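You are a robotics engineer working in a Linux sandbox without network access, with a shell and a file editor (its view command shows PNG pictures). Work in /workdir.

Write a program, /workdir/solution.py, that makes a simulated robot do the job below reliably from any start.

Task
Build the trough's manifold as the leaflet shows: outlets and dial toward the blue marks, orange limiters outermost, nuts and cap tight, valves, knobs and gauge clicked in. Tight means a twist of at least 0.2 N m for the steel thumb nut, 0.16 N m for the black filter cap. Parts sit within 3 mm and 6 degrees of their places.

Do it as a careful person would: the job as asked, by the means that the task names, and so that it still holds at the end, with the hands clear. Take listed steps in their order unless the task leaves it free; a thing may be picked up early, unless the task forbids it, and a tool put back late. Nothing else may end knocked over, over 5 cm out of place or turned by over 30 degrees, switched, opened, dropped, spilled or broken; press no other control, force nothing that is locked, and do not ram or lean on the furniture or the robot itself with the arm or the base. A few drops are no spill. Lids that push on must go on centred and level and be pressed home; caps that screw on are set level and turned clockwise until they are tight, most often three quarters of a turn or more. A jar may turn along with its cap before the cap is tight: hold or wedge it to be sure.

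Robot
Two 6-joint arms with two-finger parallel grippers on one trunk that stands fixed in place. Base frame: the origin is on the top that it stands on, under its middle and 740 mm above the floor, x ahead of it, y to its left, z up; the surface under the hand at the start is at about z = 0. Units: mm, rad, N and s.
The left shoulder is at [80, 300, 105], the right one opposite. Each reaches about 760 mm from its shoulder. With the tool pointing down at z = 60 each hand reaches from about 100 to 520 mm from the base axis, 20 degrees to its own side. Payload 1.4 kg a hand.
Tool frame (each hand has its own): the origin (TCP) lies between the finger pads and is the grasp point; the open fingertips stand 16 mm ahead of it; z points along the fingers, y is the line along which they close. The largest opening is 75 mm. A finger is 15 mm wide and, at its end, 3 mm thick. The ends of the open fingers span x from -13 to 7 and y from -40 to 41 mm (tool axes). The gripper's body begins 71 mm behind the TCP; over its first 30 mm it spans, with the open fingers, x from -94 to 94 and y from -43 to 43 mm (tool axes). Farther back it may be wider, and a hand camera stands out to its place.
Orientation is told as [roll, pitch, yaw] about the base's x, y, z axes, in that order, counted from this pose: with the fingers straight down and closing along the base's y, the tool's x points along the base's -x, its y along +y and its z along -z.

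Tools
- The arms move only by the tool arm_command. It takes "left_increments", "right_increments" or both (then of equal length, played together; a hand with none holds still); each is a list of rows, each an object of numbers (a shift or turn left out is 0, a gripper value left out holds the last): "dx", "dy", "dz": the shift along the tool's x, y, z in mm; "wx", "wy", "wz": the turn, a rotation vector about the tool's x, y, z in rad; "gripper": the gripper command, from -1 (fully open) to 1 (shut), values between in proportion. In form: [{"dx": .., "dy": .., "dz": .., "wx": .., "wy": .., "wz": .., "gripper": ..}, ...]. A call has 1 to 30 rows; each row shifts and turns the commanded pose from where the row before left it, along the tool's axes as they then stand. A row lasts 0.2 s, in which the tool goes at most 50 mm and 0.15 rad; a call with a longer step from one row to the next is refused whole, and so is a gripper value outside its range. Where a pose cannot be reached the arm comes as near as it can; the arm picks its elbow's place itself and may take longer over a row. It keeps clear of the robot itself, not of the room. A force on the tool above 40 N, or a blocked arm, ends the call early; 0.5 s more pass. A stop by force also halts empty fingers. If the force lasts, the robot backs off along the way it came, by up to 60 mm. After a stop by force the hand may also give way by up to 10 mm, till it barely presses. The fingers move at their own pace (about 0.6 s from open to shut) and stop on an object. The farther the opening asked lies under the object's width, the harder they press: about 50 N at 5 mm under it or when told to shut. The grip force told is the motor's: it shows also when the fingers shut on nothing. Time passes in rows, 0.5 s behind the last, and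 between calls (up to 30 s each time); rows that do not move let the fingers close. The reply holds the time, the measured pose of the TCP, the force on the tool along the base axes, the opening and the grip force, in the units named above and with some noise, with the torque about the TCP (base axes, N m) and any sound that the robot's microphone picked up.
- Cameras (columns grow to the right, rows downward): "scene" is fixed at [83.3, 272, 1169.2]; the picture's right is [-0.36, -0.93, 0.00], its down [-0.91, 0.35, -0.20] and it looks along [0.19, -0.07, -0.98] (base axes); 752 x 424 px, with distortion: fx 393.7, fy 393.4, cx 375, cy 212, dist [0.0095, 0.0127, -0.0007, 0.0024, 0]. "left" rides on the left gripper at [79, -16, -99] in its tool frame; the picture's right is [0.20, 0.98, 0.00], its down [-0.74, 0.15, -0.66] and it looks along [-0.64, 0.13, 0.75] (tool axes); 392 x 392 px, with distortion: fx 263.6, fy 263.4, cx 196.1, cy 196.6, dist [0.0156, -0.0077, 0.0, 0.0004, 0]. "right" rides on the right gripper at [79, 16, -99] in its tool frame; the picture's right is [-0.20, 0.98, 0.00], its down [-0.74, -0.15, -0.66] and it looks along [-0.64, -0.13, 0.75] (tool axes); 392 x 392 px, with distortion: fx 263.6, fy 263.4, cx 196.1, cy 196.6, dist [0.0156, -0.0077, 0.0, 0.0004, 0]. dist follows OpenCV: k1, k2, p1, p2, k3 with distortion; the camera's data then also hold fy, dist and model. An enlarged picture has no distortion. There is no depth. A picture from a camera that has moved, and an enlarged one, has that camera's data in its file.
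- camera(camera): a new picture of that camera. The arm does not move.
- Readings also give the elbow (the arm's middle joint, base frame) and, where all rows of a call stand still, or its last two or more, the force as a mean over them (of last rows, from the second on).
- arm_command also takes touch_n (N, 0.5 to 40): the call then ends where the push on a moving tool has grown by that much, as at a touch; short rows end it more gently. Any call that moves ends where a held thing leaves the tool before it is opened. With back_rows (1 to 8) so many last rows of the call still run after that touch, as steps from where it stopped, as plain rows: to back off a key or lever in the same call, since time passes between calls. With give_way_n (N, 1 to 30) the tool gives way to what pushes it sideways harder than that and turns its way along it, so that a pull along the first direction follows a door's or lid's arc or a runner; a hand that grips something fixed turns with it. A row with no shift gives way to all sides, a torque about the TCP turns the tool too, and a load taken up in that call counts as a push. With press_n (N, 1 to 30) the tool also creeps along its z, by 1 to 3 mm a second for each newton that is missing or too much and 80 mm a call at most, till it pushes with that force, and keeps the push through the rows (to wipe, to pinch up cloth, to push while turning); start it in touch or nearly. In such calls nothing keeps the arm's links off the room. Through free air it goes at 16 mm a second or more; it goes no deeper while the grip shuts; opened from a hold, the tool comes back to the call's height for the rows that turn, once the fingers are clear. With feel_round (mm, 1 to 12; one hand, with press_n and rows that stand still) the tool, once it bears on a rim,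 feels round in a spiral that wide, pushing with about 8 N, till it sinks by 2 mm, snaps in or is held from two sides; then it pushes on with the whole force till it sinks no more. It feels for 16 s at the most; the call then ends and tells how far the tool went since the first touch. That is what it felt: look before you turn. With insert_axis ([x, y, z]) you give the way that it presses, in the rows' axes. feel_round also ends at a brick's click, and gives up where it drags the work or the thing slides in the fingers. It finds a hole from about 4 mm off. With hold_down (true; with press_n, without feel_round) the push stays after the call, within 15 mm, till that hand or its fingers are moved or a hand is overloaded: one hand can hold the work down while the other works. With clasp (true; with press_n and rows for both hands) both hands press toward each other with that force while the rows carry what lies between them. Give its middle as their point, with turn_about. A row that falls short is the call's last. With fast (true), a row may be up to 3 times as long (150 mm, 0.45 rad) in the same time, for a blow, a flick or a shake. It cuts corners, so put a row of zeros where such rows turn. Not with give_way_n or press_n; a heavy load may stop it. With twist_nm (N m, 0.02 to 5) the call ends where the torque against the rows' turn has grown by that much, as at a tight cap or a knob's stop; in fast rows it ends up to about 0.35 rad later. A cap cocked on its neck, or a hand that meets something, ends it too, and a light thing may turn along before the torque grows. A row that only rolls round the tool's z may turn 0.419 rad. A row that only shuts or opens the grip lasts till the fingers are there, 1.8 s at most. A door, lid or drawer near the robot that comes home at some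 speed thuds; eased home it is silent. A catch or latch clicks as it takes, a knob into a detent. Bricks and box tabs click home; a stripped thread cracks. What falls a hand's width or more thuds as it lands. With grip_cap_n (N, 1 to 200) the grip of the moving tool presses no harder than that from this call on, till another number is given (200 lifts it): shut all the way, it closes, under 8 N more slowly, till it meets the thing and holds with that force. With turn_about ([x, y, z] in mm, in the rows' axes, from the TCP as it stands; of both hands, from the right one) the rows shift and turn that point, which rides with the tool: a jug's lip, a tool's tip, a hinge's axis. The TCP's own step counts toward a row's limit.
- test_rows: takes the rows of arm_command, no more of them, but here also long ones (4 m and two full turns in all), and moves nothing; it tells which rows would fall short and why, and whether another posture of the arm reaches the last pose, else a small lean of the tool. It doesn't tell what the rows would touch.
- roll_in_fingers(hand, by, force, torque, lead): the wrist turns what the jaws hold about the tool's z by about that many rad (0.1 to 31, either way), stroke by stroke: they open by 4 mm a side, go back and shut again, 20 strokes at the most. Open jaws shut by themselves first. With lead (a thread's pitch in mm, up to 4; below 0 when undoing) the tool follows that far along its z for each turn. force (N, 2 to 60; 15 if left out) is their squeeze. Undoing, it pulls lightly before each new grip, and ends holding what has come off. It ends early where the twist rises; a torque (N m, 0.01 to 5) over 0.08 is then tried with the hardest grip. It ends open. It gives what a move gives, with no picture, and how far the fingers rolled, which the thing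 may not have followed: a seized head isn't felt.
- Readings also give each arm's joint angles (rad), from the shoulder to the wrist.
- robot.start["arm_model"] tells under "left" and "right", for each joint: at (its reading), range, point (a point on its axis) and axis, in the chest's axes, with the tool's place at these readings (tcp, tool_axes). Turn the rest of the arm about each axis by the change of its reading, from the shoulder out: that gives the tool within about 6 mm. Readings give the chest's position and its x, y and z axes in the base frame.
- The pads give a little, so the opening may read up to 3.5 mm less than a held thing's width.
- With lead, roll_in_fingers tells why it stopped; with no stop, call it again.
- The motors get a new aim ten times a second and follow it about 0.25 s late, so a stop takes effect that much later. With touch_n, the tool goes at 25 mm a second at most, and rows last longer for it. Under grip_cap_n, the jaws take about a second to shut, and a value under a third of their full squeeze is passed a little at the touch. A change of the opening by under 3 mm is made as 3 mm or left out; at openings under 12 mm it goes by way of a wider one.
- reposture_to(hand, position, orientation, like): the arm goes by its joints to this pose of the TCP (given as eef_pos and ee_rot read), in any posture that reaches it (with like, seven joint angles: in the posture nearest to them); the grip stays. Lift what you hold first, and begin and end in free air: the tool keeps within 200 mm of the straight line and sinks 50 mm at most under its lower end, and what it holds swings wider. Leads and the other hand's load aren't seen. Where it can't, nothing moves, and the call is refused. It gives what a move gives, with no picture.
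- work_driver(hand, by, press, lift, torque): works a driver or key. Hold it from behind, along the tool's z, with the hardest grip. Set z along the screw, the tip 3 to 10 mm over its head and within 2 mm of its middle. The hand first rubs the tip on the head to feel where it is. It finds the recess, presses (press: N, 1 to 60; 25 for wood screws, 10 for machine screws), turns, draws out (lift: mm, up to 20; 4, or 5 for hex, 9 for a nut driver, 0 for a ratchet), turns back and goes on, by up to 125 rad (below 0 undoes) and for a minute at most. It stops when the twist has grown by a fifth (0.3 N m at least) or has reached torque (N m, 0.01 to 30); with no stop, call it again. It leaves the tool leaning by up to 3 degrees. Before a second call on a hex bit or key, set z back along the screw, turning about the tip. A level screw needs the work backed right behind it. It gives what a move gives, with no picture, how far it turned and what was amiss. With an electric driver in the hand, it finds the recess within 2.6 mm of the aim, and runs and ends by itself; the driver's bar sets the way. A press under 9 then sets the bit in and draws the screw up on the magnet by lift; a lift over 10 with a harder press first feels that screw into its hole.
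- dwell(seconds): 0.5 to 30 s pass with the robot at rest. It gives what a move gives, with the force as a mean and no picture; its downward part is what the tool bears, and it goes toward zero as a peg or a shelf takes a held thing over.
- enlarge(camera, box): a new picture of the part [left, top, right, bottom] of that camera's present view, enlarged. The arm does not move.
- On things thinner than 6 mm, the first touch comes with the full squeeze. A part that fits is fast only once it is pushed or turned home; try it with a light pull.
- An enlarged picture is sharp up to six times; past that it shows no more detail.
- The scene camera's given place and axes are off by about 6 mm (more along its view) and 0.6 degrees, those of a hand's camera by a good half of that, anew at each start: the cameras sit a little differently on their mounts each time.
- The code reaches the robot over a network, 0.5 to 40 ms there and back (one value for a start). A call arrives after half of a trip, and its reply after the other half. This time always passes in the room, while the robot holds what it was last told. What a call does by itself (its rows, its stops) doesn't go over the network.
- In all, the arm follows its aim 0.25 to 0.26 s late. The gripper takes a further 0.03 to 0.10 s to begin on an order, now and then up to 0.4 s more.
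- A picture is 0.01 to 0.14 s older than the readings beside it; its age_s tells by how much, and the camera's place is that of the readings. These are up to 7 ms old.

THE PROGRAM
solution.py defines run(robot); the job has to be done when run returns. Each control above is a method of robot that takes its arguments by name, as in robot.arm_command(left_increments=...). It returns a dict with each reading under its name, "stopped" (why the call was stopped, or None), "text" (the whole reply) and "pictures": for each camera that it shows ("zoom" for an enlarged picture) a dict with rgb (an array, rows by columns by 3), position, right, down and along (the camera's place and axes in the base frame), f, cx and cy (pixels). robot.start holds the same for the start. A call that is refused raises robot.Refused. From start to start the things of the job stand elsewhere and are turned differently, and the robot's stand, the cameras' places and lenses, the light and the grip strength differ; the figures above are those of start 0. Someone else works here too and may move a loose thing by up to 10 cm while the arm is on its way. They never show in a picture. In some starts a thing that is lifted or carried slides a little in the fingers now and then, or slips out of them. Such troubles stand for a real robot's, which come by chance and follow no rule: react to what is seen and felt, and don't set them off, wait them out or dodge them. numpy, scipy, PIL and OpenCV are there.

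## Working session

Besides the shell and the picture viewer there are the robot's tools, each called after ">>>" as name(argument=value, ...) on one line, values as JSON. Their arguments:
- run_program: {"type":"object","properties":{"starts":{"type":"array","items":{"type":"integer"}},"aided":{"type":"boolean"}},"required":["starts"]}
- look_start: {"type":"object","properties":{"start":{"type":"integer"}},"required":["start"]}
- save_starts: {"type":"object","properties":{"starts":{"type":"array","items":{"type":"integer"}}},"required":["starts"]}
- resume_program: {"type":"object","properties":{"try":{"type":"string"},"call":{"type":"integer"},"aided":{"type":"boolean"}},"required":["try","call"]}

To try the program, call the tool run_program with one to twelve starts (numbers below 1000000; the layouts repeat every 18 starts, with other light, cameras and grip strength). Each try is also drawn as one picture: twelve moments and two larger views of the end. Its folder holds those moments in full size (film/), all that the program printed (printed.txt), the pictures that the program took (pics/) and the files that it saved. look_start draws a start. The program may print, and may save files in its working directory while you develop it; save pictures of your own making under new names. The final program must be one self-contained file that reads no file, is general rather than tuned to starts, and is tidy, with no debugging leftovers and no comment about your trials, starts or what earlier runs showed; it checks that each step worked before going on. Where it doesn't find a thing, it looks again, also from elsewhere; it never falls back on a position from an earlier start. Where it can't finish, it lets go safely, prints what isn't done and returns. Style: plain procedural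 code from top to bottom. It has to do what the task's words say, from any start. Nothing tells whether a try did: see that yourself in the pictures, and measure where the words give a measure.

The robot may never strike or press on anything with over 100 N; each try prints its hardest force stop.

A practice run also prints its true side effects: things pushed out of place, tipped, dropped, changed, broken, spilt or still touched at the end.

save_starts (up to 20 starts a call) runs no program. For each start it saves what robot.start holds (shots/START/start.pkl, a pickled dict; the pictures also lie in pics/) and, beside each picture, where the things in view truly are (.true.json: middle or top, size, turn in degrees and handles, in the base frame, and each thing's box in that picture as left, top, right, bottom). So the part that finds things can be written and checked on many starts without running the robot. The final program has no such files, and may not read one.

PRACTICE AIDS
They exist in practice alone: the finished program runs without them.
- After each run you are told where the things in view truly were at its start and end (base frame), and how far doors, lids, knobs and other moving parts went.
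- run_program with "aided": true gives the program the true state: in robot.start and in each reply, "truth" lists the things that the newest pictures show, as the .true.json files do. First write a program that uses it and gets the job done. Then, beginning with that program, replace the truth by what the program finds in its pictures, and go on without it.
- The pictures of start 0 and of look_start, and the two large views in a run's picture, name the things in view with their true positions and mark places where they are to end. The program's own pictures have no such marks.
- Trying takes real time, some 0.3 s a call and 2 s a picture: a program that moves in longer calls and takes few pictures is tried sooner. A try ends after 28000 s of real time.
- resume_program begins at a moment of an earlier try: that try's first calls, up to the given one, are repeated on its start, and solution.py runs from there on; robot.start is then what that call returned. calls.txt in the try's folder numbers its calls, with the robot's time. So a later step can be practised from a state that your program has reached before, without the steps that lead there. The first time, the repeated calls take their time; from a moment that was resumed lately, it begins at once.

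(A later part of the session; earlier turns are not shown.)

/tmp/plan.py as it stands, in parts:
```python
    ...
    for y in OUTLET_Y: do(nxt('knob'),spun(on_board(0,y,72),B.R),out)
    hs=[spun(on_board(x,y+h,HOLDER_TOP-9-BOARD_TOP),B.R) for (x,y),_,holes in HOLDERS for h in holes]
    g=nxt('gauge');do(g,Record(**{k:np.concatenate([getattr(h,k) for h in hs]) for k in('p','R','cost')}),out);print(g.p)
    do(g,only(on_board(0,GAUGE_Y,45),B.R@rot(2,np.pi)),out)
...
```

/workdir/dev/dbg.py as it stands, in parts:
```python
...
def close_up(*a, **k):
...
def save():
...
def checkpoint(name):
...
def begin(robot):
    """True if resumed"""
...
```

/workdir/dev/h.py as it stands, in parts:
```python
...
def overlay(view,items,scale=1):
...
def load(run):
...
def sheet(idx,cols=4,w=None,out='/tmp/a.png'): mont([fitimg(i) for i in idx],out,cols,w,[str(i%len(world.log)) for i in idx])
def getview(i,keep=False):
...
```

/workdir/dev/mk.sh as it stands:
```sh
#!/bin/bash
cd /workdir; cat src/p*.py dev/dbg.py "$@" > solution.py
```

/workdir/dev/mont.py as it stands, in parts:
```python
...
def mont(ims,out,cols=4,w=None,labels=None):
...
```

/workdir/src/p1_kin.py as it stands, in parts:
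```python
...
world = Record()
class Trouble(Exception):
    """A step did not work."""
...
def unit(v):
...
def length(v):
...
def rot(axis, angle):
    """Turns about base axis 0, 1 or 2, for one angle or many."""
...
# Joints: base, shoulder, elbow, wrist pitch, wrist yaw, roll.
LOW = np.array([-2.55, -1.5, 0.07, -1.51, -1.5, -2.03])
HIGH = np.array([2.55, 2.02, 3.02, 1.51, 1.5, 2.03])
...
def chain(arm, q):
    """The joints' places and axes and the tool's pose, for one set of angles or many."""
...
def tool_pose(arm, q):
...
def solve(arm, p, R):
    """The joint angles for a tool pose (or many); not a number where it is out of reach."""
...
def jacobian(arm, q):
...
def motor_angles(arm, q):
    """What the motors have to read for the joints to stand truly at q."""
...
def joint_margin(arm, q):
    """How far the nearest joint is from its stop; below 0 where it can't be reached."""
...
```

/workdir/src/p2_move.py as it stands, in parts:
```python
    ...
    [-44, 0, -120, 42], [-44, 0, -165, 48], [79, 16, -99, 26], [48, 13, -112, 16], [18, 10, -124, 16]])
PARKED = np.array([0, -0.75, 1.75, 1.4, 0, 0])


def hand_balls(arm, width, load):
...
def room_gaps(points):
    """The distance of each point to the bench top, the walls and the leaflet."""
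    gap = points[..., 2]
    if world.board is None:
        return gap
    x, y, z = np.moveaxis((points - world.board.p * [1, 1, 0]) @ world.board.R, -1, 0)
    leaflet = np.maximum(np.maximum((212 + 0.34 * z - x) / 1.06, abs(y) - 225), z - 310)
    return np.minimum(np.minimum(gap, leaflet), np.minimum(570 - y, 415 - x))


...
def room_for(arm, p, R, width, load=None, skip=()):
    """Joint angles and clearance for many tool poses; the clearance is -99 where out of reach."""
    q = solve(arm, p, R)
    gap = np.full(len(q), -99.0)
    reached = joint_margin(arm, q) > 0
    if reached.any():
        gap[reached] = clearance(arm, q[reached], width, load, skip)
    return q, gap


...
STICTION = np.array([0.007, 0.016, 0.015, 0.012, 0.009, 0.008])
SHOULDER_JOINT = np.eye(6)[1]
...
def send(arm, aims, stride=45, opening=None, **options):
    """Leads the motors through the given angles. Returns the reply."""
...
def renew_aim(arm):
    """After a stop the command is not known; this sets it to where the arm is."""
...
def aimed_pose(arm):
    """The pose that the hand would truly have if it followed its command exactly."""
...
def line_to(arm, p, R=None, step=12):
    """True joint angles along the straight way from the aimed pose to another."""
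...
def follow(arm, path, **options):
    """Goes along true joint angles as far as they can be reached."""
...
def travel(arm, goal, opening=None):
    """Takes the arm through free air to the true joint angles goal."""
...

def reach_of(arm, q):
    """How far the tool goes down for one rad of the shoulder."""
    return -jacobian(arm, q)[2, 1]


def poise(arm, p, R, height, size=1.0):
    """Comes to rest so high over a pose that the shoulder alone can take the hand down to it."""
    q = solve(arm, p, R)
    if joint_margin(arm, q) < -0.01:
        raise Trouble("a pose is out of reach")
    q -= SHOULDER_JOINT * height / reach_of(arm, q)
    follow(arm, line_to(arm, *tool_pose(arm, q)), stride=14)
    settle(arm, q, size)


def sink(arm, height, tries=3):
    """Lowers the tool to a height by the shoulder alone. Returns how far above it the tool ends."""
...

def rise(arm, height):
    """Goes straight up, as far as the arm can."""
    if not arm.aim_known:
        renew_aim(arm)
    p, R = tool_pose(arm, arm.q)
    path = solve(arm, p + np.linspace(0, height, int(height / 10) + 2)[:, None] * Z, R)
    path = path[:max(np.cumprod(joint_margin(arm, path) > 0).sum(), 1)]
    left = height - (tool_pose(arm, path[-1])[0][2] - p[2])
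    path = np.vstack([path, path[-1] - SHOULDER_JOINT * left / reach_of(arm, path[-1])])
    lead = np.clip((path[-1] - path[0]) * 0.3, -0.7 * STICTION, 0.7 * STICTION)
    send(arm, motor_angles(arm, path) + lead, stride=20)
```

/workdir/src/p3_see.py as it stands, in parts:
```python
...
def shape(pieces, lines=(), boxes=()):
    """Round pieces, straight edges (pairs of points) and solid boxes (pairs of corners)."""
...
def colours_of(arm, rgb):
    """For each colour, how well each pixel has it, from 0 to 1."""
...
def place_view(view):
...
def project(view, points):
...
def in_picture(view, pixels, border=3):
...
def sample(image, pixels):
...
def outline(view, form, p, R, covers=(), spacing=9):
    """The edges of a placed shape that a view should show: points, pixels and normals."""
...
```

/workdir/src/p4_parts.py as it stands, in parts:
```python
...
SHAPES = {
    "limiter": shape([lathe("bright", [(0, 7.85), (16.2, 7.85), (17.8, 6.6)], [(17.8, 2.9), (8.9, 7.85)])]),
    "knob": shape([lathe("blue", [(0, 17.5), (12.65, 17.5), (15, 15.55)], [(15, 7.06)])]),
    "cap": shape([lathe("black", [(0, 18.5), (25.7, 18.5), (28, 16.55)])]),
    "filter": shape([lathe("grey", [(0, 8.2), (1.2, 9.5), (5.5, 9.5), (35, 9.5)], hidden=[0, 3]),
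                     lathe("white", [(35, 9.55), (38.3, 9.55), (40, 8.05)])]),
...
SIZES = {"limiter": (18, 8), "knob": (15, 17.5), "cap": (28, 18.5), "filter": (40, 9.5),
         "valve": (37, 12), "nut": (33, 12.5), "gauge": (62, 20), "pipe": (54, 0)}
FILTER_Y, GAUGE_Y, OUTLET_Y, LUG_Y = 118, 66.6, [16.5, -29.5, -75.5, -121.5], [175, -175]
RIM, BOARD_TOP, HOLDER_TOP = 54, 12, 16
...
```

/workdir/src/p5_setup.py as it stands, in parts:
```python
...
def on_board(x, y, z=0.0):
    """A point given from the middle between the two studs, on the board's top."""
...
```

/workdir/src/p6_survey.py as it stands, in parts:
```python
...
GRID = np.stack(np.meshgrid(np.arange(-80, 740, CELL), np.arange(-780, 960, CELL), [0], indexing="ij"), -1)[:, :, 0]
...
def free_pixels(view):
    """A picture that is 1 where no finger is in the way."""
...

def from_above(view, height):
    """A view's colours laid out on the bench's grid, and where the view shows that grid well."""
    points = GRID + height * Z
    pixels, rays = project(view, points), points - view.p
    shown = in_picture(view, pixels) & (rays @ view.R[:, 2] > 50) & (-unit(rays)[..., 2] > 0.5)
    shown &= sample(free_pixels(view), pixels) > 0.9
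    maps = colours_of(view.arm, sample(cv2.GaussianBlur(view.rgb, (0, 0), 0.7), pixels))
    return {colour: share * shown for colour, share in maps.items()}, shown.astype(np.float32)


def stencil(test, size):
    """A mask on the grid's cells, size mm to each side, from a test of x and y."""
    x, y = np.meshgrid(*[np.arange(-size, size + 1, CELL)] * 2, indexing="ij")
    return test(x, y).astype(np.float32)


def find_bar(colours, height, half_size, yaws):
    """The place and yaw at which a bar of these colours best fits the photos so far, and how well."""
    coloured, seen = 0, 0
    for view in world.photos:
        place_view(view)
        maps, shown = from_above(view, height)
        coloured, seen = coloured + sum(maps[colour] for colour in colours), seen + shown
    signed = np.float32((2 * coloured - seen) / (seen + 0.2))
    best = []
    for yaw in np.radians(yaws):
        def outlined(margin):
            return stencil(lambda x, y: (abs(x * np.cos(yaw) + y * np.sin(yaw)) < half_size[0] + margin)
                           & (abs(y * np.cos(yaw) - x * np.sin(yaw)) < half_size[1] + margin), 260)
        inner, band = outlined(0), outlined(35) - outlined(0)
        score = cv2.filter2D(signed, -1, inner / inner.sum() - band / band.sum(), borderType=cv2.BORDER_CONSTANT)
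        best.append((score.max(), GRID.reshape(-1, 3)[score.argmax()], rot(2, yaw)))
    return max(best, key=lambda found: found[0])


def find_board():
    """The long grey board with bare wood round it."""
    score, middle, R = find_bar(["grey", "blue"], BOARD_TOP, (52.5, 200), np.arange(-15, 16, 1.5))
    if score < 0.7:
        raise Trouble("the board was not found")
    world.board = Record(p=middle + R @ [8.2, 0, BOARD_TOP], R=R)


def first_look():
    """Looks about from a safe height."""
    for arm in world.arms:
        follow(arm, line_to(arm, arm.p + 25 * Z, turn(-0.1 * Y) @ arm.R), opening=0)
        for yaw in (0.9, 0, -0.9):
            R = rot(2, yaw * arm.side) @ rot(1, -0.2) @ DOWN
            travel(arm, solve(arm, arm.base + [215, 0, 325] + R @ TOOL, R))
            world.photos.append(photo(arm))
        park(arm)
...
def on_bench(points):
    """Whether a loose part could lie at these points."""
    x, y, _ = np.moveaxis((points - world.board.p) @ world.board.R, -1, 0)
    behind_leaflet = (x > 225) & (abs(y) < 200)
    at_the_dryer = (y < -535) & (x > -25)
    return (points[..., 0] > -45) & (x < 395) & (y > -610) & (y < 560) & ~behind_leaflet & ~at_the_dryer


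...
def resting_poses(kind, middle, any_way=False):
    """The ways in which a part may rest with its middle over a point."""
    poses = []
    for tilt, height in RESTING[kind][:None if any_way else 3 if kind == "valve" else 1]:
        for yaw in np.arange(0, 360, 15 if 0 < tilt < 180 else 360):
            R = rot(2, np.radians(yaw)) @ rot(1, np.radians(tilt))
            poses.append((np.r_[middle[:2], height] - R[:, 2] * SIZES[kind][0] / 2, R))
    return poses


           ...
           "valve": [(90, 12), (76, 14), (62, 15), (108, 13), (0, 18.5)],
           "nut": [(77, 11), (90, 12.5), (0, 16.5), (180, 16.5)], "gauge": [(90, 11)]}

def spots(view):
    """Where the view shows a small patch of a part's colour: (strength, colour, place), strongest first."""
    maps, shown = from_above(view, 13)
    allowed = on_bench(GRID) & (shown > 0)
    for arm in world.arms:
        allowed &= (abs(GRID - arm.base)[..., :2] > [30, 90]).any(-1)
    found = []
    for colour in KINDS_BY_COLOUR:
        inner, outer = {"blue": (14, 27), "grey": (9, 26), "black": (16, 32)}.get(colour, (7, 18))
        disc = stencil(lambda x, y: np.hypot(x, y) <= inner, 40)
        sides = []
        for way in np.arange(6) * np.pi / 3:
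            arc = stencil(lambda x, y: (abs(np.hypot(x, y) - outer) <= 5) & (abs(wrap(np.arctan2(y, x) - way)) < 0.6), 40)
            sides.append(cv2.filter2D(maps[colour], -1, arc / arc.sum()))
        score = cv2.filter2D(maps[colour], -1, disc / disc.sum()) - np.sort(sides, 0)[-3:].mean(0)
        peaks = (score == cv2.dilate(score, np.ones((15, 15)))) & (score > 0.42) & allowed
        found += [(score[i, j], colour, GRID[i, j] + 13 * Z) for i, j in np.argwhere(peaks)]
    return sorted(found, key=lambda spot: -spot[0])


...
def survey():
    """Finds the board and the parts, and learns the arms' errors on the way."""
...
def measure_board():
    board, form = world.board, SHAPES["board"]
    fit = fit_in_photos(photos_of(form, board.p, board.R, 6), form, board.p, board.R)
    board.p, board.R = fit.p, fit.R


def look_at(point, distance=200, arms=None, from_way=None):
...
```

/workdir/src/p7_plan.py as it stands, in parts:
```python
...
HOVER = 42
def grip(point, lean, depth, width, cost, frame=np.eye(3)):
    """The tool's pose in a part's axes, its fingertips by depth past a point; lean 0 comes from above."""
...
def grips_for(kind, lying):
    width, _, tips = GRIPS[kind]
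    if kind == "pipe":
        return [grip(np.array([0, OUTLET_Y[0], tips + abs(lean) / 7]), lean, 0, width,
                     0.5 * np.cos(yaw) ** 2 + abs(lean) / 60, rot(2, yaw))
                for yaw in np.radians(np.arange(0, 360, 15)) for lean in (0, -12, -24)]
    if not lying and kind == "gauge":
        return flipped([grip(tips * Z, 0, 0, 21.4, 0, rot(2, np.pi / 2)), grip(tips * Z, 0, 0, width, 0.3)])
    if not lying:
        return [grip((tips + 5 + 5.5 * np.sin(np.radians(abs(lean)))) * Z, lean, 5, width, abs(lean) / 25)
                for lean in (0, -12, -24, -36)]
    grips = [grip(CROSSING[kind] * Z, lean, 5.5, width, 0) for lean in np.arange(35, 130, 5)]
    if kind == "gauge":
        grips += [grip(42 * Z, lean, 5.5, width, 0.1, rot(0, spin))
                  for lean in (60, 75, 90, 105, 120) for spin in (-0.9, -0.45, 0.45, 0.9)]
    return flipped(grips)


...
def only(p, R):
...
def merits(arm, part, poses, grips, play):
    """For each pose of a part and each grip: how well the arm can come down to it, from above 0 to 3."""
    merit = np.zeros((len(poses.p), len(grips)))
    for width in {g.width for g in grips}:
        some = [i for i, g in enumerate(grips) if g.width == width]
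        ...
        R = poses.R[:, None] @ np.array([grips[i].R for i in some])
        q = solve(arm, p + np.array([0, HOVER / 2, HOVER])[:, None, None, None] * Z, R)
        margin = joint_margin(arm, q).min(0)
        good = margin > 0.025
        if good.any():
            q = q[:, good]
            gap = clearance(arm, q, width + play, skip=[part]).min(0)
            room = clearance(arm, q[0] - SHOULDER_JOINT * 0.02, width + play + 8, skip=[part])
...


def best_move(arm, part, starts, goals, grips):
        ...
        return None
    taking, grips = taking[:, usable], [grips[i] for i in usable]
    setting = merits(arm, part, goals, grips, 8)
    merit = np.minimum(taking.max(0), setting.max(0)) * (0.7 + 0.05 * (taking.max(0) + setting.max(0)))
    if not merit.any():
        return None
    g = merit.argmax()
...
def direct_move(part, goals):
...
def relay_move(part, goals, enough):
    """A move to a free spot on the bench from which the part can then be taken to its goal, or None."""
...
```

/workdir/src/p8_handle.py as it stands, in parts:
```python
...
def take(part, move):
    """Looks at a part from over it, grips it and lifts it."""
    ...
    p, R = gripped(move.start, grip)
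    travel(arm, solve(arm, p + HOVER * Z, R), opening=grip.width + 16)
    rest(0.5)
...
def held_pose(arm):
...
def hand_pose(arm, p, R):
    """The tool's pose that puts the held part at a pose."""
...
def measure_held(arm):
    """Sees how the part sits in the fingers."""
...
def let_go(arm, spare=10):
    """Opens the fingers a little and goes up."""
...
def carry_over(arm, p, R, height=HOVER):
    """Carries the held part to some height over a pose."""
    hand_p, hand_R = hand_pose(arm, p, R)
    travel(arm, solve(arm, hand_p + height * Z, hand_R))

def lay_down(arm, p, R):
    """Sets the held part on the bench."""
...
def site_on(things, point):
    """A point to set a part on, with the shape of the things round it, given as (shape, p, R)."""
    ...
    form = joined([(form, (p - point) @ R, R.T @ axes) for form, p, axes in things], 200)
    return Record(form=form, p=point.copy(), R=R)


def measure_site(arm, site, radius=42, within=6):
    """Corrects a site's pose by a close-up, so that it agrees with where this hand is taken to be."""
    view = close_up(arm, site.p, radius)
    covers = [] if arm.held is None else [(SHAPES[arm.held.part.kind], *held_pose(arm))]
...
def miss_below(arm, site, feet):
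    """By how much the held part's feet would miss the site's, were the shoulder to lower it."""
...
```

View /tmp/a.png

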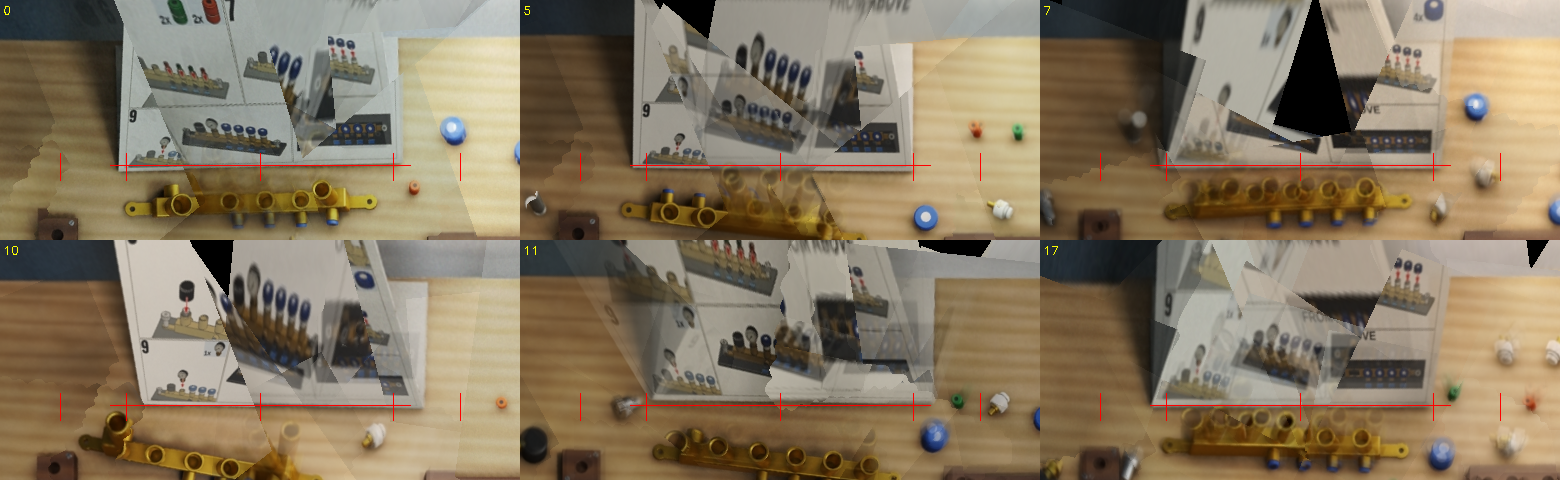

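```bash
cd /workdir && python3 - <<'E'
s=open('src/p6_survey.py').read()
a=s.index('def from_above(');b=s.index('def stencil(')
s=s[:a]+'''def colours_at(view, points):
    """A view's colours at a grid of points, and where the view shows these well."""
    pixels, rays = project(view, points), points - view.p
    shown = in_picture(view, pixels) & (rays @ view.R[:, 2] > 50) & (-unit(rays)[..., 2] > 0.5)
    shown &= sample(free_pixels(view), pixels) > 0.9
    maps = colours_of(view.arm, sample(cv2.GaussianBlur(view.rgb, (0, 0), 0.7), pixels))
    return {colour: share * shown for colour, share in maps.items()}, shown.astype(np.float32)


def colour_votes(colours, points):
    """From 1 where all photos show one of these colours at a point to -1 where none does."""
    coloured, seen = 0, 0
    for view in world.photos:
        place_view(view)
        maps, shown = colours_at(view, points)
        coloured, seen = coloured + sum(maps[colour] for colour in colours), seen + shown
    return np.float32((2 * coloured - seen) / (seen + 0.2))


'''+s[b:]
a=s.index("    coloured, seen = 0, 0\n    for view in world.photos:\n        place_view(view)\n        maps, shown = from_above");b=s.index("    best = []\n")
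s=s[:a]+"    signed = colour_votes(colours, GRID + height * Z)\n"+s[b:]
s=s.replace("from_above(view, 13)","colours_at(view, GRID + 13 * Z)")
s=s.replace('''    world.board = Record(p=middle + R @ [8.2, 0, BOARD_TOP], R=R)
''','''    world.board = Record(p=middle + R @ [8.2, 0, BOARD_TOP], R=R)
    find_leaflet()


def find_leaflet():
    """Finds how far along the bench the leaflet stands behind the board."""
    z, y = np.meshgrid(np.arange(8, 50, 3), np.arange(-400, 401, 2), indexing="ij")
    points = np.dstack([LEAFLET_FOOT + LEAFLET_LEAN * z, y, z - BOARD_TOP]) @ world.board.R.T + world.board.p
    votes = np.convolve(colour_votes(["grey", "blue"], points).mean(0), np.ones(LEAFLET_HALF + 1), "same")
    world.leaflet_y = y[0, votes.argmax()]
''')
s=s.replace("    behind_leaflet = (x > 225) & (abs(y) < 200)","    behind_leaflet = (x > LEAFLET_FOOT + 10) & (abs(y - world.leaflet_y) < LEAFLET_HALF - 15)")
s=s.replace("    board.p, board.R = fit.p, fit.R\n","    board.p, board.R = fit.p, fit.R\n    find_leaflet()\n")
s=s.replace('''           "nut": [(77, 11), (90, 12.5), (0, 16.5), (180, 16.5)], "gauge": [(90, 11)]}''','''           "nut": [(77, 11), (90, 12.5), (0, 16.5), (180, 16.5)], "gauge": [(90, 11)], "pipe": [(0, 27)]}''')
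s=s.replace("15 if 0 < tilt < 180 else 360","15 if 0 < tilt < 180 or kind == \"pipe\" else 360")
open('src/p6_survey.py','w').write(s)

s=open('src/p2_move.py').read()
s=s.replace("    leaflet = np.maximum(np.maximum((212 + 0.34 * z - x) / 1.06, abs(y) - 225), z - 310)\n    return np.minimum(np.minimum(gap, leaflet), np.minimum(570 - y, 415 - x))",
"""    before = (LEAFLET_FOOT - 6 + LEAFLET_LEAN * z - x) / np.hypot(1, LEAFLET_LEAN)
    leaflet = np.maximum(np.maximum(before, abs(y - world.leaflet_y) - LEAFLET_HALF - 5), z - 280)
    return np.minimum(np.minimum(gap, leaflet), np.minimum(570 - y, 400 - x))""")
s=s.replace("PARKED = np.array([0, -0.75, 1.75, 1.4, 0, 0])\n","PARKED = np.array([0, -0.75, 1.75, 1.4, 0, 0])\nLEAFLET_FOOT, LEAFLET_LEAN, LEAFLET_HALF = 210, 0.7, 210\n")
a=s.index('def reach_of');b=s.index('def poise')
s=s[:a]+'''def reach_of(arm, q):
    """How far the tool goes down for one rad of the shoulder."""
    places, axes, p, _ = chain(arm, q)
    return -np.cross(axes[..., 1, :], p - places[..., 1, :])[..., 2]


def over(arm, q, height):
    """The angles so much higher up: straight up where the arm can, else by the shoulder alone."""
    p, R = tool_pose(arm, q)
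    straight = solve(arm, p + height * Z, R)
    swung = q - SHOULDER_JOINT * (height / np.maximum(reach_of(arm, q), 60))[..., None]
    return np.where((joint_margin(arm, straight) > 0.02)[..., None] & (straight[..., 2:3] > 0.6), straight, swung)


'''+s[b:]
s=s.replace("    follow(arm, line_to(arm, *tool_pose(arm, q)), stride=14)\n","    send(arm, [motor_angles(arm, q)], stride=14)\n")
a=s.index('def rise(')
s=s[:a]+'''def rise(arm, height):
    if not arm.aim_known:
        renew_aim(arm)
    way = over(arm, arm.q, height) - arm.q
    lead = np.clip(0.3 * way, -0.7 * STICTION, 0.7 * STICTION)
    send(arm, motor_angles(arm, arm.q + lead + way * [[0.1], [1]]), stride=20)
'''
open('src/p2_move.py','w').write(s)
s=open('src/p1_kin.py').read()
s=s.replace("LOW = np.array([-2.55, -1.5, 0.07,","LOW = np.array([-2.55, -1.5, 0.38,")
open('src/p1_kin.py','w').write(s)

s=open('src/p7_plan.py').read()
s=s.replace("for lean in (0, -12, -24, -36)]","for lean in (0, -10, -20, -30, -38, -45)]")
s=s.replace('''                  for lean in (60, 75, 90, 105, 120) for spin in (-0.9, -0.45, 0.45, 0.9)]
''','''                  for lean in range(45, 136, 15) for spin in (-0.9, -0.45, 0.45, 0.9)]
    else:
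        tall = SIZES[kind][0]
        grips += [grip(tall / 2 * Z, lean, 4.5, tall, 0.6, rot(0, np.pi / 2)) for lean in range(45, 136, 15)]
''')
s=s.replace('''        q = solve(arm, p + np.array([0, HOVER / 2, HOVER])[:, None, None, None] * Z, R)
        margin = joint_margin(arm, q).min(0)
        good = margin > 0.025
        if good.any():
            q = q[:, good]
''','''        q = solve(arm, p, R)
        margin = joint_margin(arm, q)
        good = margin > 0.025
        if good.any():
            q = np.linspace(q[good], over(arm, q[good], HOVER), 3)
''')
s=s.replace('''    setting = merits(arm, part, goals, grips, 8)
''','''    setting = merits(arm, part, goals, grips, 8)
    if goals.R[0, 2, 2] > 0.8 > starts.R[0, 2, 2]:
        setting *= [abs(g.R[2, 1]) < 0.01 for g in grips]
''')
open('src/p7_plan.py','w').write(s)
s=open('src/p8_handle.py').read()
s=s.replace("travel(arm, solve(arm, p + HOVER * Z, R), opening","travel(arm, over(arm, solve(arm, p, R), HOVER), opening")
s=s.replace("    hand_p, hand_R = hand_pose(arm, p, R)\n    travel(arm, solve(arm, hand_p + height * Z, hand_R))","    travel(arm, over(arm, solve(arm, *hand_pose(arm, p, R)), height))")
open('src/p8_handle.py','w').write(s)
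E
cat > /tmp/a.py <<'E'
exec(open('/workdir/dev/h.py').read())
ims=[]
for s in (0,5,7,10,11,17):
    log=load(f'015_start{s}');d=pickle.load(open(f'/tmp/w{s}.pkl','rb'));world.board=B=d['board']
    world.photos=[getview(i,True) for i,e in enumerate(log) if e['pic'].get('dist') is not None][:26]
    find_leaflet();y0=d['leaflet_y']=world.leaflet_y;pickle.dump(d,open(f'/tmp/w{s}.pkl','wb'));print(s,y0)
    c=[(210+.7*z,y0+y,z-12) for z,y in ((0,-210),(0,210),(266,210),(266,-210))];form=shape([],list(zip(c,c[1:]+c[:1])))
    def n(v): p=outline(v,form,B.p,B.R)[0];return (p[:,2]>100).sum() if len(p) and ((p-v.p)@v.R[:,2]).min()>50 else 0
    v=max(world.photos,key=n);ims.append(overlay(v,[(form,B.p,B.R)]))
mont(ims[:4],'/tmp/a.png',4)
E
OMP_NUM_THREADS=1 python3 /tmp/a.py; sed -i 's/HOLDER_TOP-9-BOARD_TOP/HOLDER_TOP-9-BOARD_TOP/; s/;print(g.p)//' /tmp/plan.py
(OMP_NUM_THREADS=1 timeout 500 python3 /tmp/plan.py 0 5 7 & OMP_NUM_THREADS=1 timeout 500 python3 /tmp/plan.py 10 11 17; wait)
```

```text
0 4
5 12
7 0
10 -34
11 -18
17 14
0 pip:l3.0/0>0 nut:l3.0/32>45 nut:l3.0/33>45 fil:l2.8/0>0 cap:l2.8/0>0 lim:l3.0/0>0 lim:l3.0/0>0 lim:r3.0/0>0+l3.0/0>0 lim:l2.2/10>10 val:l3.0/19>70 val:l2.4/39>50 val:l2.3/15>75 val:NONE[ 137. -298.   12.][63s] kno:l2.0/10>10 kno:l2.8/0>0 kno:r0.3/30>30[3s] kno:r2.5/10>10+l3.0/0>0 gau:l2.7/32>60 gau:l2.0/0>0
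5 pip:l3.0/0>0 nut:l2.2/23>55 nut:l3.0/32>45 fil:l1.8/10>10 cap:l3.0/0>0 lim:r3.0/0>0+l3.0/0>0 lim:l3.0/0>0 lim:r1.5/20>20+l3.0/0>0[3s] lim:r0.8/30>30[3s] val:l2.6/43>15+l2.7/15>75[2s] val:l2.1/19>75 val:l1.9/20>70 val:r3.0/25>65 kno:l3.0/0>0 kno:l3.0/0>0 kno:l3.0/0>0 kno:l2.7/0>0 gau:l2.9/11>10+r2.9/35>55[5s] gau:NONE[ 410. -161.    7.][11s]
7 pip:l2.7/0>0 nut:l2.9/22>55 nut:l3.0/1>2+l3.0/27>50 fil:l2.1/0>0 cap:l3.0/0>0 lim:r3.0/0>0 lim:r3.0/0>0 lim:r3.0/0>0 lim:r2.3/0>0 val:r3.0/40>50 val:r2.2/14>75 val:r3.0/30>60 val:r2.7/24>65 kno:r2.8/0>0 kno:r2.8/0>0 kno:r3.0/0>0 kno:r1.6/30>30[3s] gau:l2.1/36>55 gau:l2.8/0>0
10 pip:l2.8/0>0 nut:l3.0/23>23+l3.0/32>45 nut:NONE[279. 897.   8.][37s] fil:l2.8/0>0 cap:l3.0/0>0 lim:l1.5/10>10[5s] lim:l3.0/0>0 lim:l3.0/0>0 lim:l0.9/30>30[3s] val:l2.1/30>60 val:r3.0/15>75 val:l3.0/26>65 val:l3.0/40>50 kno:l2.7/0>0 kno:l2.7/0>0 kno:l2.8/0>0 kno:l3.0/0>0 gau:l2.5/31>60 gau:NONE[447. 660.   7.][11s]
11 pip:r3.0/0>0 nut:l3.0/22>55 nut:l2.8/36>37+r2.8/22>55[3s] fil:l1.1/38>38[5s] cap:l2.8/0>0 lim:r3.0/0>0 lim:r2.6/0>0 lim:r3.0/0>0 lim:r3.0/0>0 val:l3.0/30>30+r3.0/45>45[2s] val:r3.0/19>70 val:r3.0/44>45 val:r3.0/5>5+r3.0/25>65 kno:r3.0/0>0 kno:r3.0/0>0 kno:r3.0/0>0 kno:r2.5/0>0 gau:l2.9/2>0+l2.9/35>55[4s] gau:NONE[439. 157.   7.][11s]
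17 pip:r2.1/24>24 nut:l2.0/16>13+r3.0/42>35[51s] nut:l2.7/36>40 fil:l2.8/0>0 cap:l3.0/0>0 lim:r2.4/10>10 lim:r3.0/0>0 lim:r2.3/10>10 lim:r3.0/0>0 val:r2.8/30>60 val:r2.9/15>75 val:r3.0/30>30+l3.0/40>50 val:r3.0/30>30+l3.0/40>50 kno:r2.5/0>0 kno:r2.7/0>0 kno:r1.9/20>20 kno:r2.8/0>0 gau:l3.0/36>55 gau:NONE[453. 269.   7.][11s]
```

View /tmp/a.png

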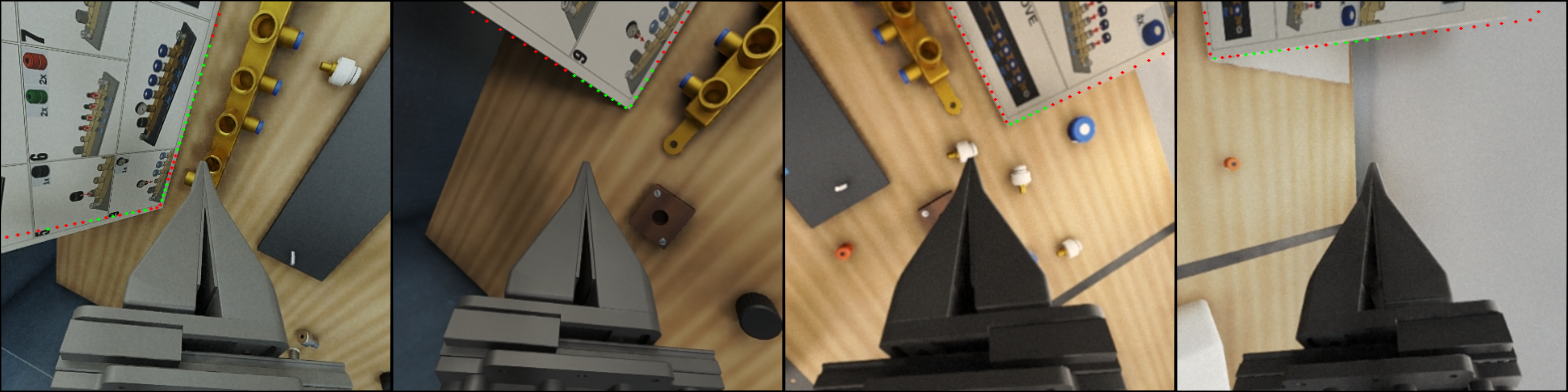

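```bash
cd /workdir && cat >> src/p8_handle.py <<'E'


def depth_in(arm, site):
    """How far the held part's foot has gone below a site."""
    return site.p[2] - held_pose(arm)[0][2]


def line_up(arm, site, R, feet):
    """Brings the held part to rest just over a site; R is its turn in the site's axes."""
    bias = np.zeros(3)
    for attempt in range(5):
        measure_held(arm)
        measure_site(arm, site)
        miss = miss_below(arm, site, feet)
        print("  miss", miss.ravel(), round(depth_in(arm, site), 1))
        if attempt and length(miss).max() < 0.6 + 0.25 * attempt:
            return
        if attempt > 1:
            bias[:2] -= 0.5 * miss.mean(0)
        poise(arm, *hand_pose(arm, site.p + bias, site.R @ R), 8)


def wiggle(arm, size):
    """Circles the hand's aim sideways, so that a part that bears on a rim finds its way in."""
    p, R = aimed_pose(arm)
    turns = np.arange(1, 17) * np.pi / 4
    shifts = rot(2, turns)[:, :, 0] * (size * np.sin(turns / 4))[:, None]
    q = solve(arm, p, R)
    steps = np.linalg.solve(jacobian(arm, q), np.c_[shifts, 0 * shifts].T).T
    steps += 0.8 * STICTION * np.tanh(steps / 0.001) * [1, 0, 1, 1, 1, 1]
    send(arm, motor_angles(arm, q + steps))


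def set_in(arm, site, R, depth, feet=np.zeros((1, 3))):
    """Lowers the held part by about depth into a site, and tries anew where it stays on the rim."""
    carry_over(arm, site.p, R, 22)
    R = site.R.T @ R
    entry = min(depth, 5)
    for attempt in range(4):
        line_up(arm, site, R, feet)
        sink(arm, arm.p[2] + depth_in(arm, site) - entry, tries=2)
        print("  entry", round(depth_in(arm, site), 1))
        for size in (1.5, 3):
            if depth_in(arm, site) < entry - 1.7:
                wiggle(arm, size)
                print("  wiggled", round(depth_in(arm, site), 1))
        if depth_in(arm, site) > entry - 1.7:
            if depth > entry + 1:
                p = aimed_pose(arm)[0] - (depth - depth_in(arm, site)) * Z
                follow(arm, line_to(arm, p), stride=5)
                sink(arm, arm.p[2] + depth_in(arm, site) - depth, tries=1)
            print("  depth", round(depth_in(arm, site), 1))
            return
        rise(arm, 14)
    raise Trouble("the %s does not go in" % arm.held.part.kind)


def fetch(part, goals):
    """Gets a part into a hand that can take it to one of the goals. Returns that move."""
    for _ in range(6):
        move, final = direct_move(part, goals), True
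        if move is None or move.merit < 1.5:
            relay = relay_move(part, goals, 2.0)
            if relay and (move is None or relay.merit > move.merit + 0.3):
                move, final = relay, False
        if move is None:
            raise Trouble("no hand can take the %s to its place" % part.kind)
        print(part.kind, move.arm.name, round(move.merit, 1), "final" if final else "relay", part.p)
        try:
            take(part, move)
        except Trouble as trouble:
            print("  !", trouble)
            continue
        if final:
            return move
        lay_down(move.arm, *move.goal)
    raise Trouble("the %s can't be picked up" % part.kind)
E
cat > src/p9_job.py <<'E'


# ---------------------------------------------------------------- the steps of the job

def mount_pipe():
    board, pipe = world.board, world.pipe
    move = fetch(pipe, only(board.p, board.R))
    site = site_on([(SHAPES["board"], board.p, board.R)], on_board(0, 0, 24))
    site.radius = 150
    set_in(move.arm, site, board.R, 24, feet=np.array([[0, y, 0] for y in LUG_Y]))
    let_go(move.arm)
    pipe.p, pipe.R, pipe.placed = board.p, board.R, True
E
python3 - <<'E'
import pickle,sys
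exec(open('/workdir/dev/h.py').read())
s=open('/workdir/src/p8_handle.py').read()
s=s.replace("def measure_site(arm, site, radius=42, within=6):","def measure_site(arm, site, within=6):").replace("close_up(arm, site.p, radius)","close_up(arm, site.p, site.radius)").replace("return Record(form=form, p=point.copy(), R=R)","return Record(form=form, p=point.copy(), R=R, radius=42)")
open('/workdir/src/p8_handle.py','w').write(s)
for k in (0,5,7,10,11):
    key,data=pickle.load(open(f'/workdir/ck/015_start{k}_survey.pkl','rb'));d=pickle.load(open(f'/tmp/w{k}.pkl','rb'));d['calls']=pickle.loads(data)['calls']
    pickle.dump((key,pickle.dumps(d)),open(f'/workdir/ck/015_start{k}_survey.pkl','wb'))
E
cat > dev/e4.py <<'E'
def run(robot):
    if not begin(robot): survey(); checkpoint('survey')
    try:
        mount_pipe()
        checkpoint('pipe')
    finally:
        save()
E
dev/mk.sh dev/e4.py; tail -2 runs/015_start0/calls.txt
```

```text
223 179.5 s camera
224 182.1 s dwell
```

>>> resume_program(try="015_start0", call=224)

```text
start 0: the program ran to its end; ended at 227 s after 42 calls; force stops 0; side effects: none; picture: runs/016_start0/film.png
truly, at the start (base frame, mm): brass manifold pipe middle [487.0, 276.0, 27.0], turned -89.0 degrees; mesh filter middle [218.0, 644.0, 20.0], turned 132.0 degrees; orange flow limiter middle [511.0, 34.0, 9.0], turned 4.0 degrees; green flow limiter middle [199.0, 125.0, 9.0], turned 92.0 degrees; green flow limiter middle [152.0, -199.0, 9.0], turned -82.0 degrees; orange flow limiter middle [233.0, -52.0, 9.0], turned 38.0 degrees; steel thumb nut middle [320.0, 562.0, 11.0], turned 80.0 degrees; steel thumb nut middle [222.0, 587.0, 11.0], turned 164.0 degrees; black filter cap middle [311.0, 714.0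, 14.0], turned 152.0 degrees; white valve head middle [409.0, 210.0, 12.0], turned -177.0 degrees; blue valve knob middle [250.0, -158.0, 8.0], turned -70.0 degrees; white valve head middle [162.0, -280.0, 12.0], turned -141.0 degrees; blue valve knob middle [596.0, -27.0, 8.0], turned -4.0 degrees; white valve head middle [211.0, 183.0, 12.0], turned -10.0 degrees; blue valve knob middle [563.0, -135.0, 8.0], turned -134.0 degrees; white valve head middle [285.0, -9.0, 12.0], turned 51.0 degrees
truly, at the end (base frame, mm): brass manifold pipe middle [335.0, 260.0, 39.0], turned -90.0 degrees; mesh filter middle [218.0, 644.0, 20.0], turned 132.0 degrees; orange flow limiter middle [511.0, 34.0, 9.0], turned 4.0 degrees; green flow limiter middle [199.0, 125.0, 9.0], turned 92.0 degrees; green flow limiter middle [152.0, -199.0, 9.0], turned -82.0 degrees; orange flow limiter middle [233.0, -52.0, 9.0], turned 38.0 degrees; steel thumb nut middle [320.0, 562.0, 11.0], turned 80.0 degrees; steel thumb nut middle [222.0, 587.0, 11.0], turned 164.0 degrees; black filter cap middle [311.0, 714.0, 14.0], turned 152.0 degrees; white valve head middle [409.0, 210.0, 12.0], turned -177.0 degrees; blue valve knob middle [250.0, -158.0, 8.0], turned -70.0 degrees; white valve head middle [162.0, -280.0, 12.0], turned -141.0 degrees; blue valve knob middle [596.0, -27.0, 8.0], turned -4.0 degrees; white valve head middle [211.0, 183.0, 12.0], turned -10.0 degrees; blue valve knob middle [563.0, -135.0, 8.0], turned -134.0 degrees; white valve head middle [285.0, -9.0, 12.0], turned 51.0 degrees
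resumed /workdir/ck/015_start0_survey.pkl 0.3
pipe left 3.0 final [486.5 272.3   0. ]
  see pipe [-0.7 -1.8 -4. ] 0.78 0.8 84
  at grip [0.5 0.1 1.4] [-4.9  1.7 -3.5]
  width 24.8 50.4
  held [-1.2 -1.2  0.1] [ 2.1 -5.6 -6.8] 0.87 91 24.8
  held [-0.2  0.   0.2] [ 1.8  0.4 -3.2] 0.85 90 24.8
  site [1.6 2.7 1.1] [-6.6 -0.8 -3.7] 0.72 39
  miss [-11.4   4.2  -4.6   4.3] -6.7
  held [ 0.7 -0.1 -0.3] [ 1.7 16.1 -1.3] 0.84 89 24.8
  site [-0.5 -3.5  0.1] [-1.  -2.9  3.8] 0.87 63
  miss [-1.8  7.5 -0.8  7.4] 0.9
  held [ 0.5 -0.1 -0.2] [ 2.1 12.3  0.4] 0.85 92 24.8
  site [ 0.3 -0.9  0. ] [ 1.6 -1.  -2.4] 0.89 62
  miss [-2.9  3.8 -0.9  3.8] 0.9
  held [ 0.3  0.  -0.2] [-0.   7.2 -0.1] 0.84 89 24.8
  site [-0.1 -0.2  0.1] [ 2.5 -2.1 -0.4] 0.9 61
  miss [-1.6 -0.1 -1.8 -0.1] 1.5
  held [ 0.3  0.  -0.1] [0.3 6.1 0.2] 0.84 89 24.8
  site [-0.1  0.4  0.1] [ 1.2 -1.5  1. ] 0.89 60
  miss [-1.  -0.7 -1.7 -0.7] 1.6
  entry 5.4
  depth 15.3
CHECKPOINT pipe call 266 t 226.7
```

```bash
cd /workdir && cat > /tmp/a.py <<'E'
exec(open('/workdir/dev/h.py').read())
np.set_printoptions(precision=1)
D=[];T=[]
for run in ('015_start0','015_start7','016_start0'):
    load(run)
    for m in world.moves:
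        for k,a in enumerate(world.arms):
            if m['known'][k] and m['aims'][k] is not None:
                J=jacobian(a,m['reads'][k]);tau=J.T@np.r_[np.array(m[a.name+'_contact_force'])/1000,m[a.name+'_ft_torque']]
                d=m['aims'][k]-m['reads'][k];D.append(d);T.append(tau)
                if run[2]=='6' and k==0: print(m['t'],(d*1000).round(0),np.array(m['left_contact_force']),tau.round(2).tolist(),m['left_grip_width'])
D=np.array(D);T=np.array(T)
np.set_printoptions(precision=3)
for j in range(6):
    c=np.polyfit(D[:,j],T[:,j],1);print(j,c,(T[:,j]-np.polyval(c,D[:,j])).std(),T[:,j].std())
sheet(range(0,12),4)
E
OMP_NUM_THREADS=1 python3 /tmp/a.py
```

```text
182.1 [  3.   7.  -9. -10.   6.  -8.] [-2.7 -0.7 -1.6] [-0.38, 0.34, 0.95, 0.79, 0.02, 0.17] 0.0
183.4 [-0.  8. -6. 14. -9. 10.] [-7.  -0.3 -1.5] [-0.12, 0.6, 1.9, 1.61, -0.06, 0.25] 40.0
184.5 [ -1.   7.  -3.  12. -11.  10.] [-3.5 -0.4 -0.5] [-0.17, 0.19, 0.89, 0.81, 0.04, 0.12] 40.0
185.8 [ -1.  -8.  15. -18. -10.   9.] [ 2.4  0.5 -0.1] [0.3, 0.02, -0.52, -0.48, -0.05, -0.17] 40.0
188.8 [-0. -5.  2. -3. -3.  3.] [ 0.7 -0.4 -0.2] [-0.14, -0.0, -0.18, -0.21, 0.04, -0.06] 40.0
189.9 [ 1. 10.  2. -2. -1.  4.] [1.3 0.4 0.7] [0.17, -0.31, -0.49, -0.27, 0.02, -0.05] 40.0
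190.8 [ 0. 11. -1.  6. -3.  6.] [-0.7  0.2  2.6] [0.06, -0.96, -0.42, 0.21, 0.05, 0.05] 24.8
192.0 [ -2. -12. -46.  27.  13.   0.] [-4.4 -0.2 -8.2] [-0.12, 3.39, 3.09, 1.0, -0.39, 0.2] 24.8
193.0 [ -2. -13. -44.  27.  13.   1.] [-3.9 -0.3 -6.9] [-0.15, 2.86, 2.64, 0.88, -0.31, 0.17] 24.8
194.6 [ -4. -41.  -8.  -2.  30.  11.] [ 4.8  0.9 -4.8] [0.28, 1.18, -0.16, -1.17, -0.32, -0.18] 24.8
195.6 [ -4. -41.  -9.  -0.  30.  11.] [ 2.8  1.5 -5.6] [0.5, 1.41, 0.58, -0.71, -0.5, -0.18] 24.8
196.8 [  3. -28.  -1.  -5.  25.  14.] [ 4.3 -0.3 -2.9] [0.09, 0.68, -0.46, -0.99, 0.08, -0.29] 24.8
199.7 [ -2. -21. -10.   2.  20.   3.] [ 1.2 -0.5 -5.4] [-0.11, 1.34, 1.02, -0.26, -0.12, -0.06] 24.8
200.7 [ -2. -21. -10.   2.  20.   3.] [ 0.5 -0.3 -5. ] [-0.08, 1.23, 1.09, -0.13, -0.17, -0.02] 24.8
201.8 [ -9. -26.  -8.   4.  10.  -6.] [ 2.6  2.3 -3.6] [0.66, 0.87, 0.13, -0.63, -0.35, -0.1] 24.8
204.7 [ -0. -19. -14.   6.  16.   3.] [ 1.6  0.8 -3.8] [0.23, 0.93, 0.49, -0.37, -0.19, -0.05] 24.8
205.7 [ -0. -19. -14.   6.  16.   3.] [ 1.4  0.9 -3.7] [0.29, 0.9, 0.51, -0.34, -0.21, -0.07] 24.8
206.8 [ -3. -14. -20.   9.   8.  -5.] [-2.9  1.  -6.1] [0.21, 1.6, 2.35, 0.71, -0.36, 0.13] 24.8
209.7 [  0. -19. -17.   6.  10.  -1.] [ 2.9  0.6 -4.1] [0.23, 0.98, 0.2, -0.68, -0.09, -0.12] 24.8
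210.7 [  0. -19. -17.   6.  10.  -1.] [ 1.   1.6 -4.5] [0.49, 1.13, 0.84, -0.23, -0.29, -0.07] 24.8
211.8 [ -7. -19. -18.   4.   1.  -7.] [-0.9  0.9 -6.2] [0.19, 1.53, 1.75, 0.17, -0.31, 0.08] 24.8
214.7 [ -2. -21. -16.   3.   8.  -3.] [ 1.1  0.2 -5.8] [0.12, 1.41, 1.1, -0.29, -0.14, -0.09] 24.8
215.8 [ -1. -21. -15.   3.   8.  -2.] [ 1.2  0.5 -4.8] [0.18, 1.15, 0.82, -0.32, -0.12, -0.07] 24.8
216.8 [ -3. -21. -17.   3.   0.  -5.] [ 0.7 -0.1 -5.5] [-0.03, 1.36, 1.16, -0.17, -0.06, -0.01] 24.8
219.8 [ -0. -17. -20.   5.   6.  -1.] [ 0.7 -0.5 -4.7] [-0.08, 1.18, 0.99, -0.14, 0.06, -0.07] 24.8
221.1 [  0.   3. -11.   3.   9.  -2.] [-1.5 -0.1 -4. ] [-0.09, 1.0, 1.37, 0.31, 0.01, 0.09] 24.8
222.4 [ -2.   9.  22. -36.  14.  -1.] [3.1 1.3 6.5] [0.46, -1.67, -2.43, -0.66, 0.02, -0.16] 24.8
223.6 [ -2.  39.  30. -44.  14.  -1.] [-3.3  1.9 10.8] [0.48, -2.68, -1.69, 0.78, -0.14, 0.12] 24.8
224.5 [ -0.  12.  11. -19.  10.  -1.] [0.1 0.1 0.7] [-0.01, -0.14, -0.15, 0.03, -0.01, 0.04] 34.6
225.7 [ -1. -16.   1.   6.   0.   1.] [-1.7  0.6 -1.8] [0.1, 0.4, 0.81, 0.32, -0.18, 0.09] 34.6
226.7 [ -1. -15.   1.   7.   0.   1.] [-1.2 -0.6 -1.6] [-0.24, 0.36, 0.66, 0.23, 0.03, 0.09] 34.6
0 [ 0.23  -0.004] 0.35959032203858904 0.36018803150354406
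1 [-0.219  0.116] 0.49810452611492617 0.4983178693516681
2 [-3.473  0.055] 0.6754272888453317 0.6993124158467126
3 [-3.046 -0.008] 0.4211222295575541 0.4232523097172472
4 [ 0.115 -0.026] 0.1487674302492667 0.1488806013252748
5 [0.033 0.006] 0.09864370054015766 0.09869099545717197
```

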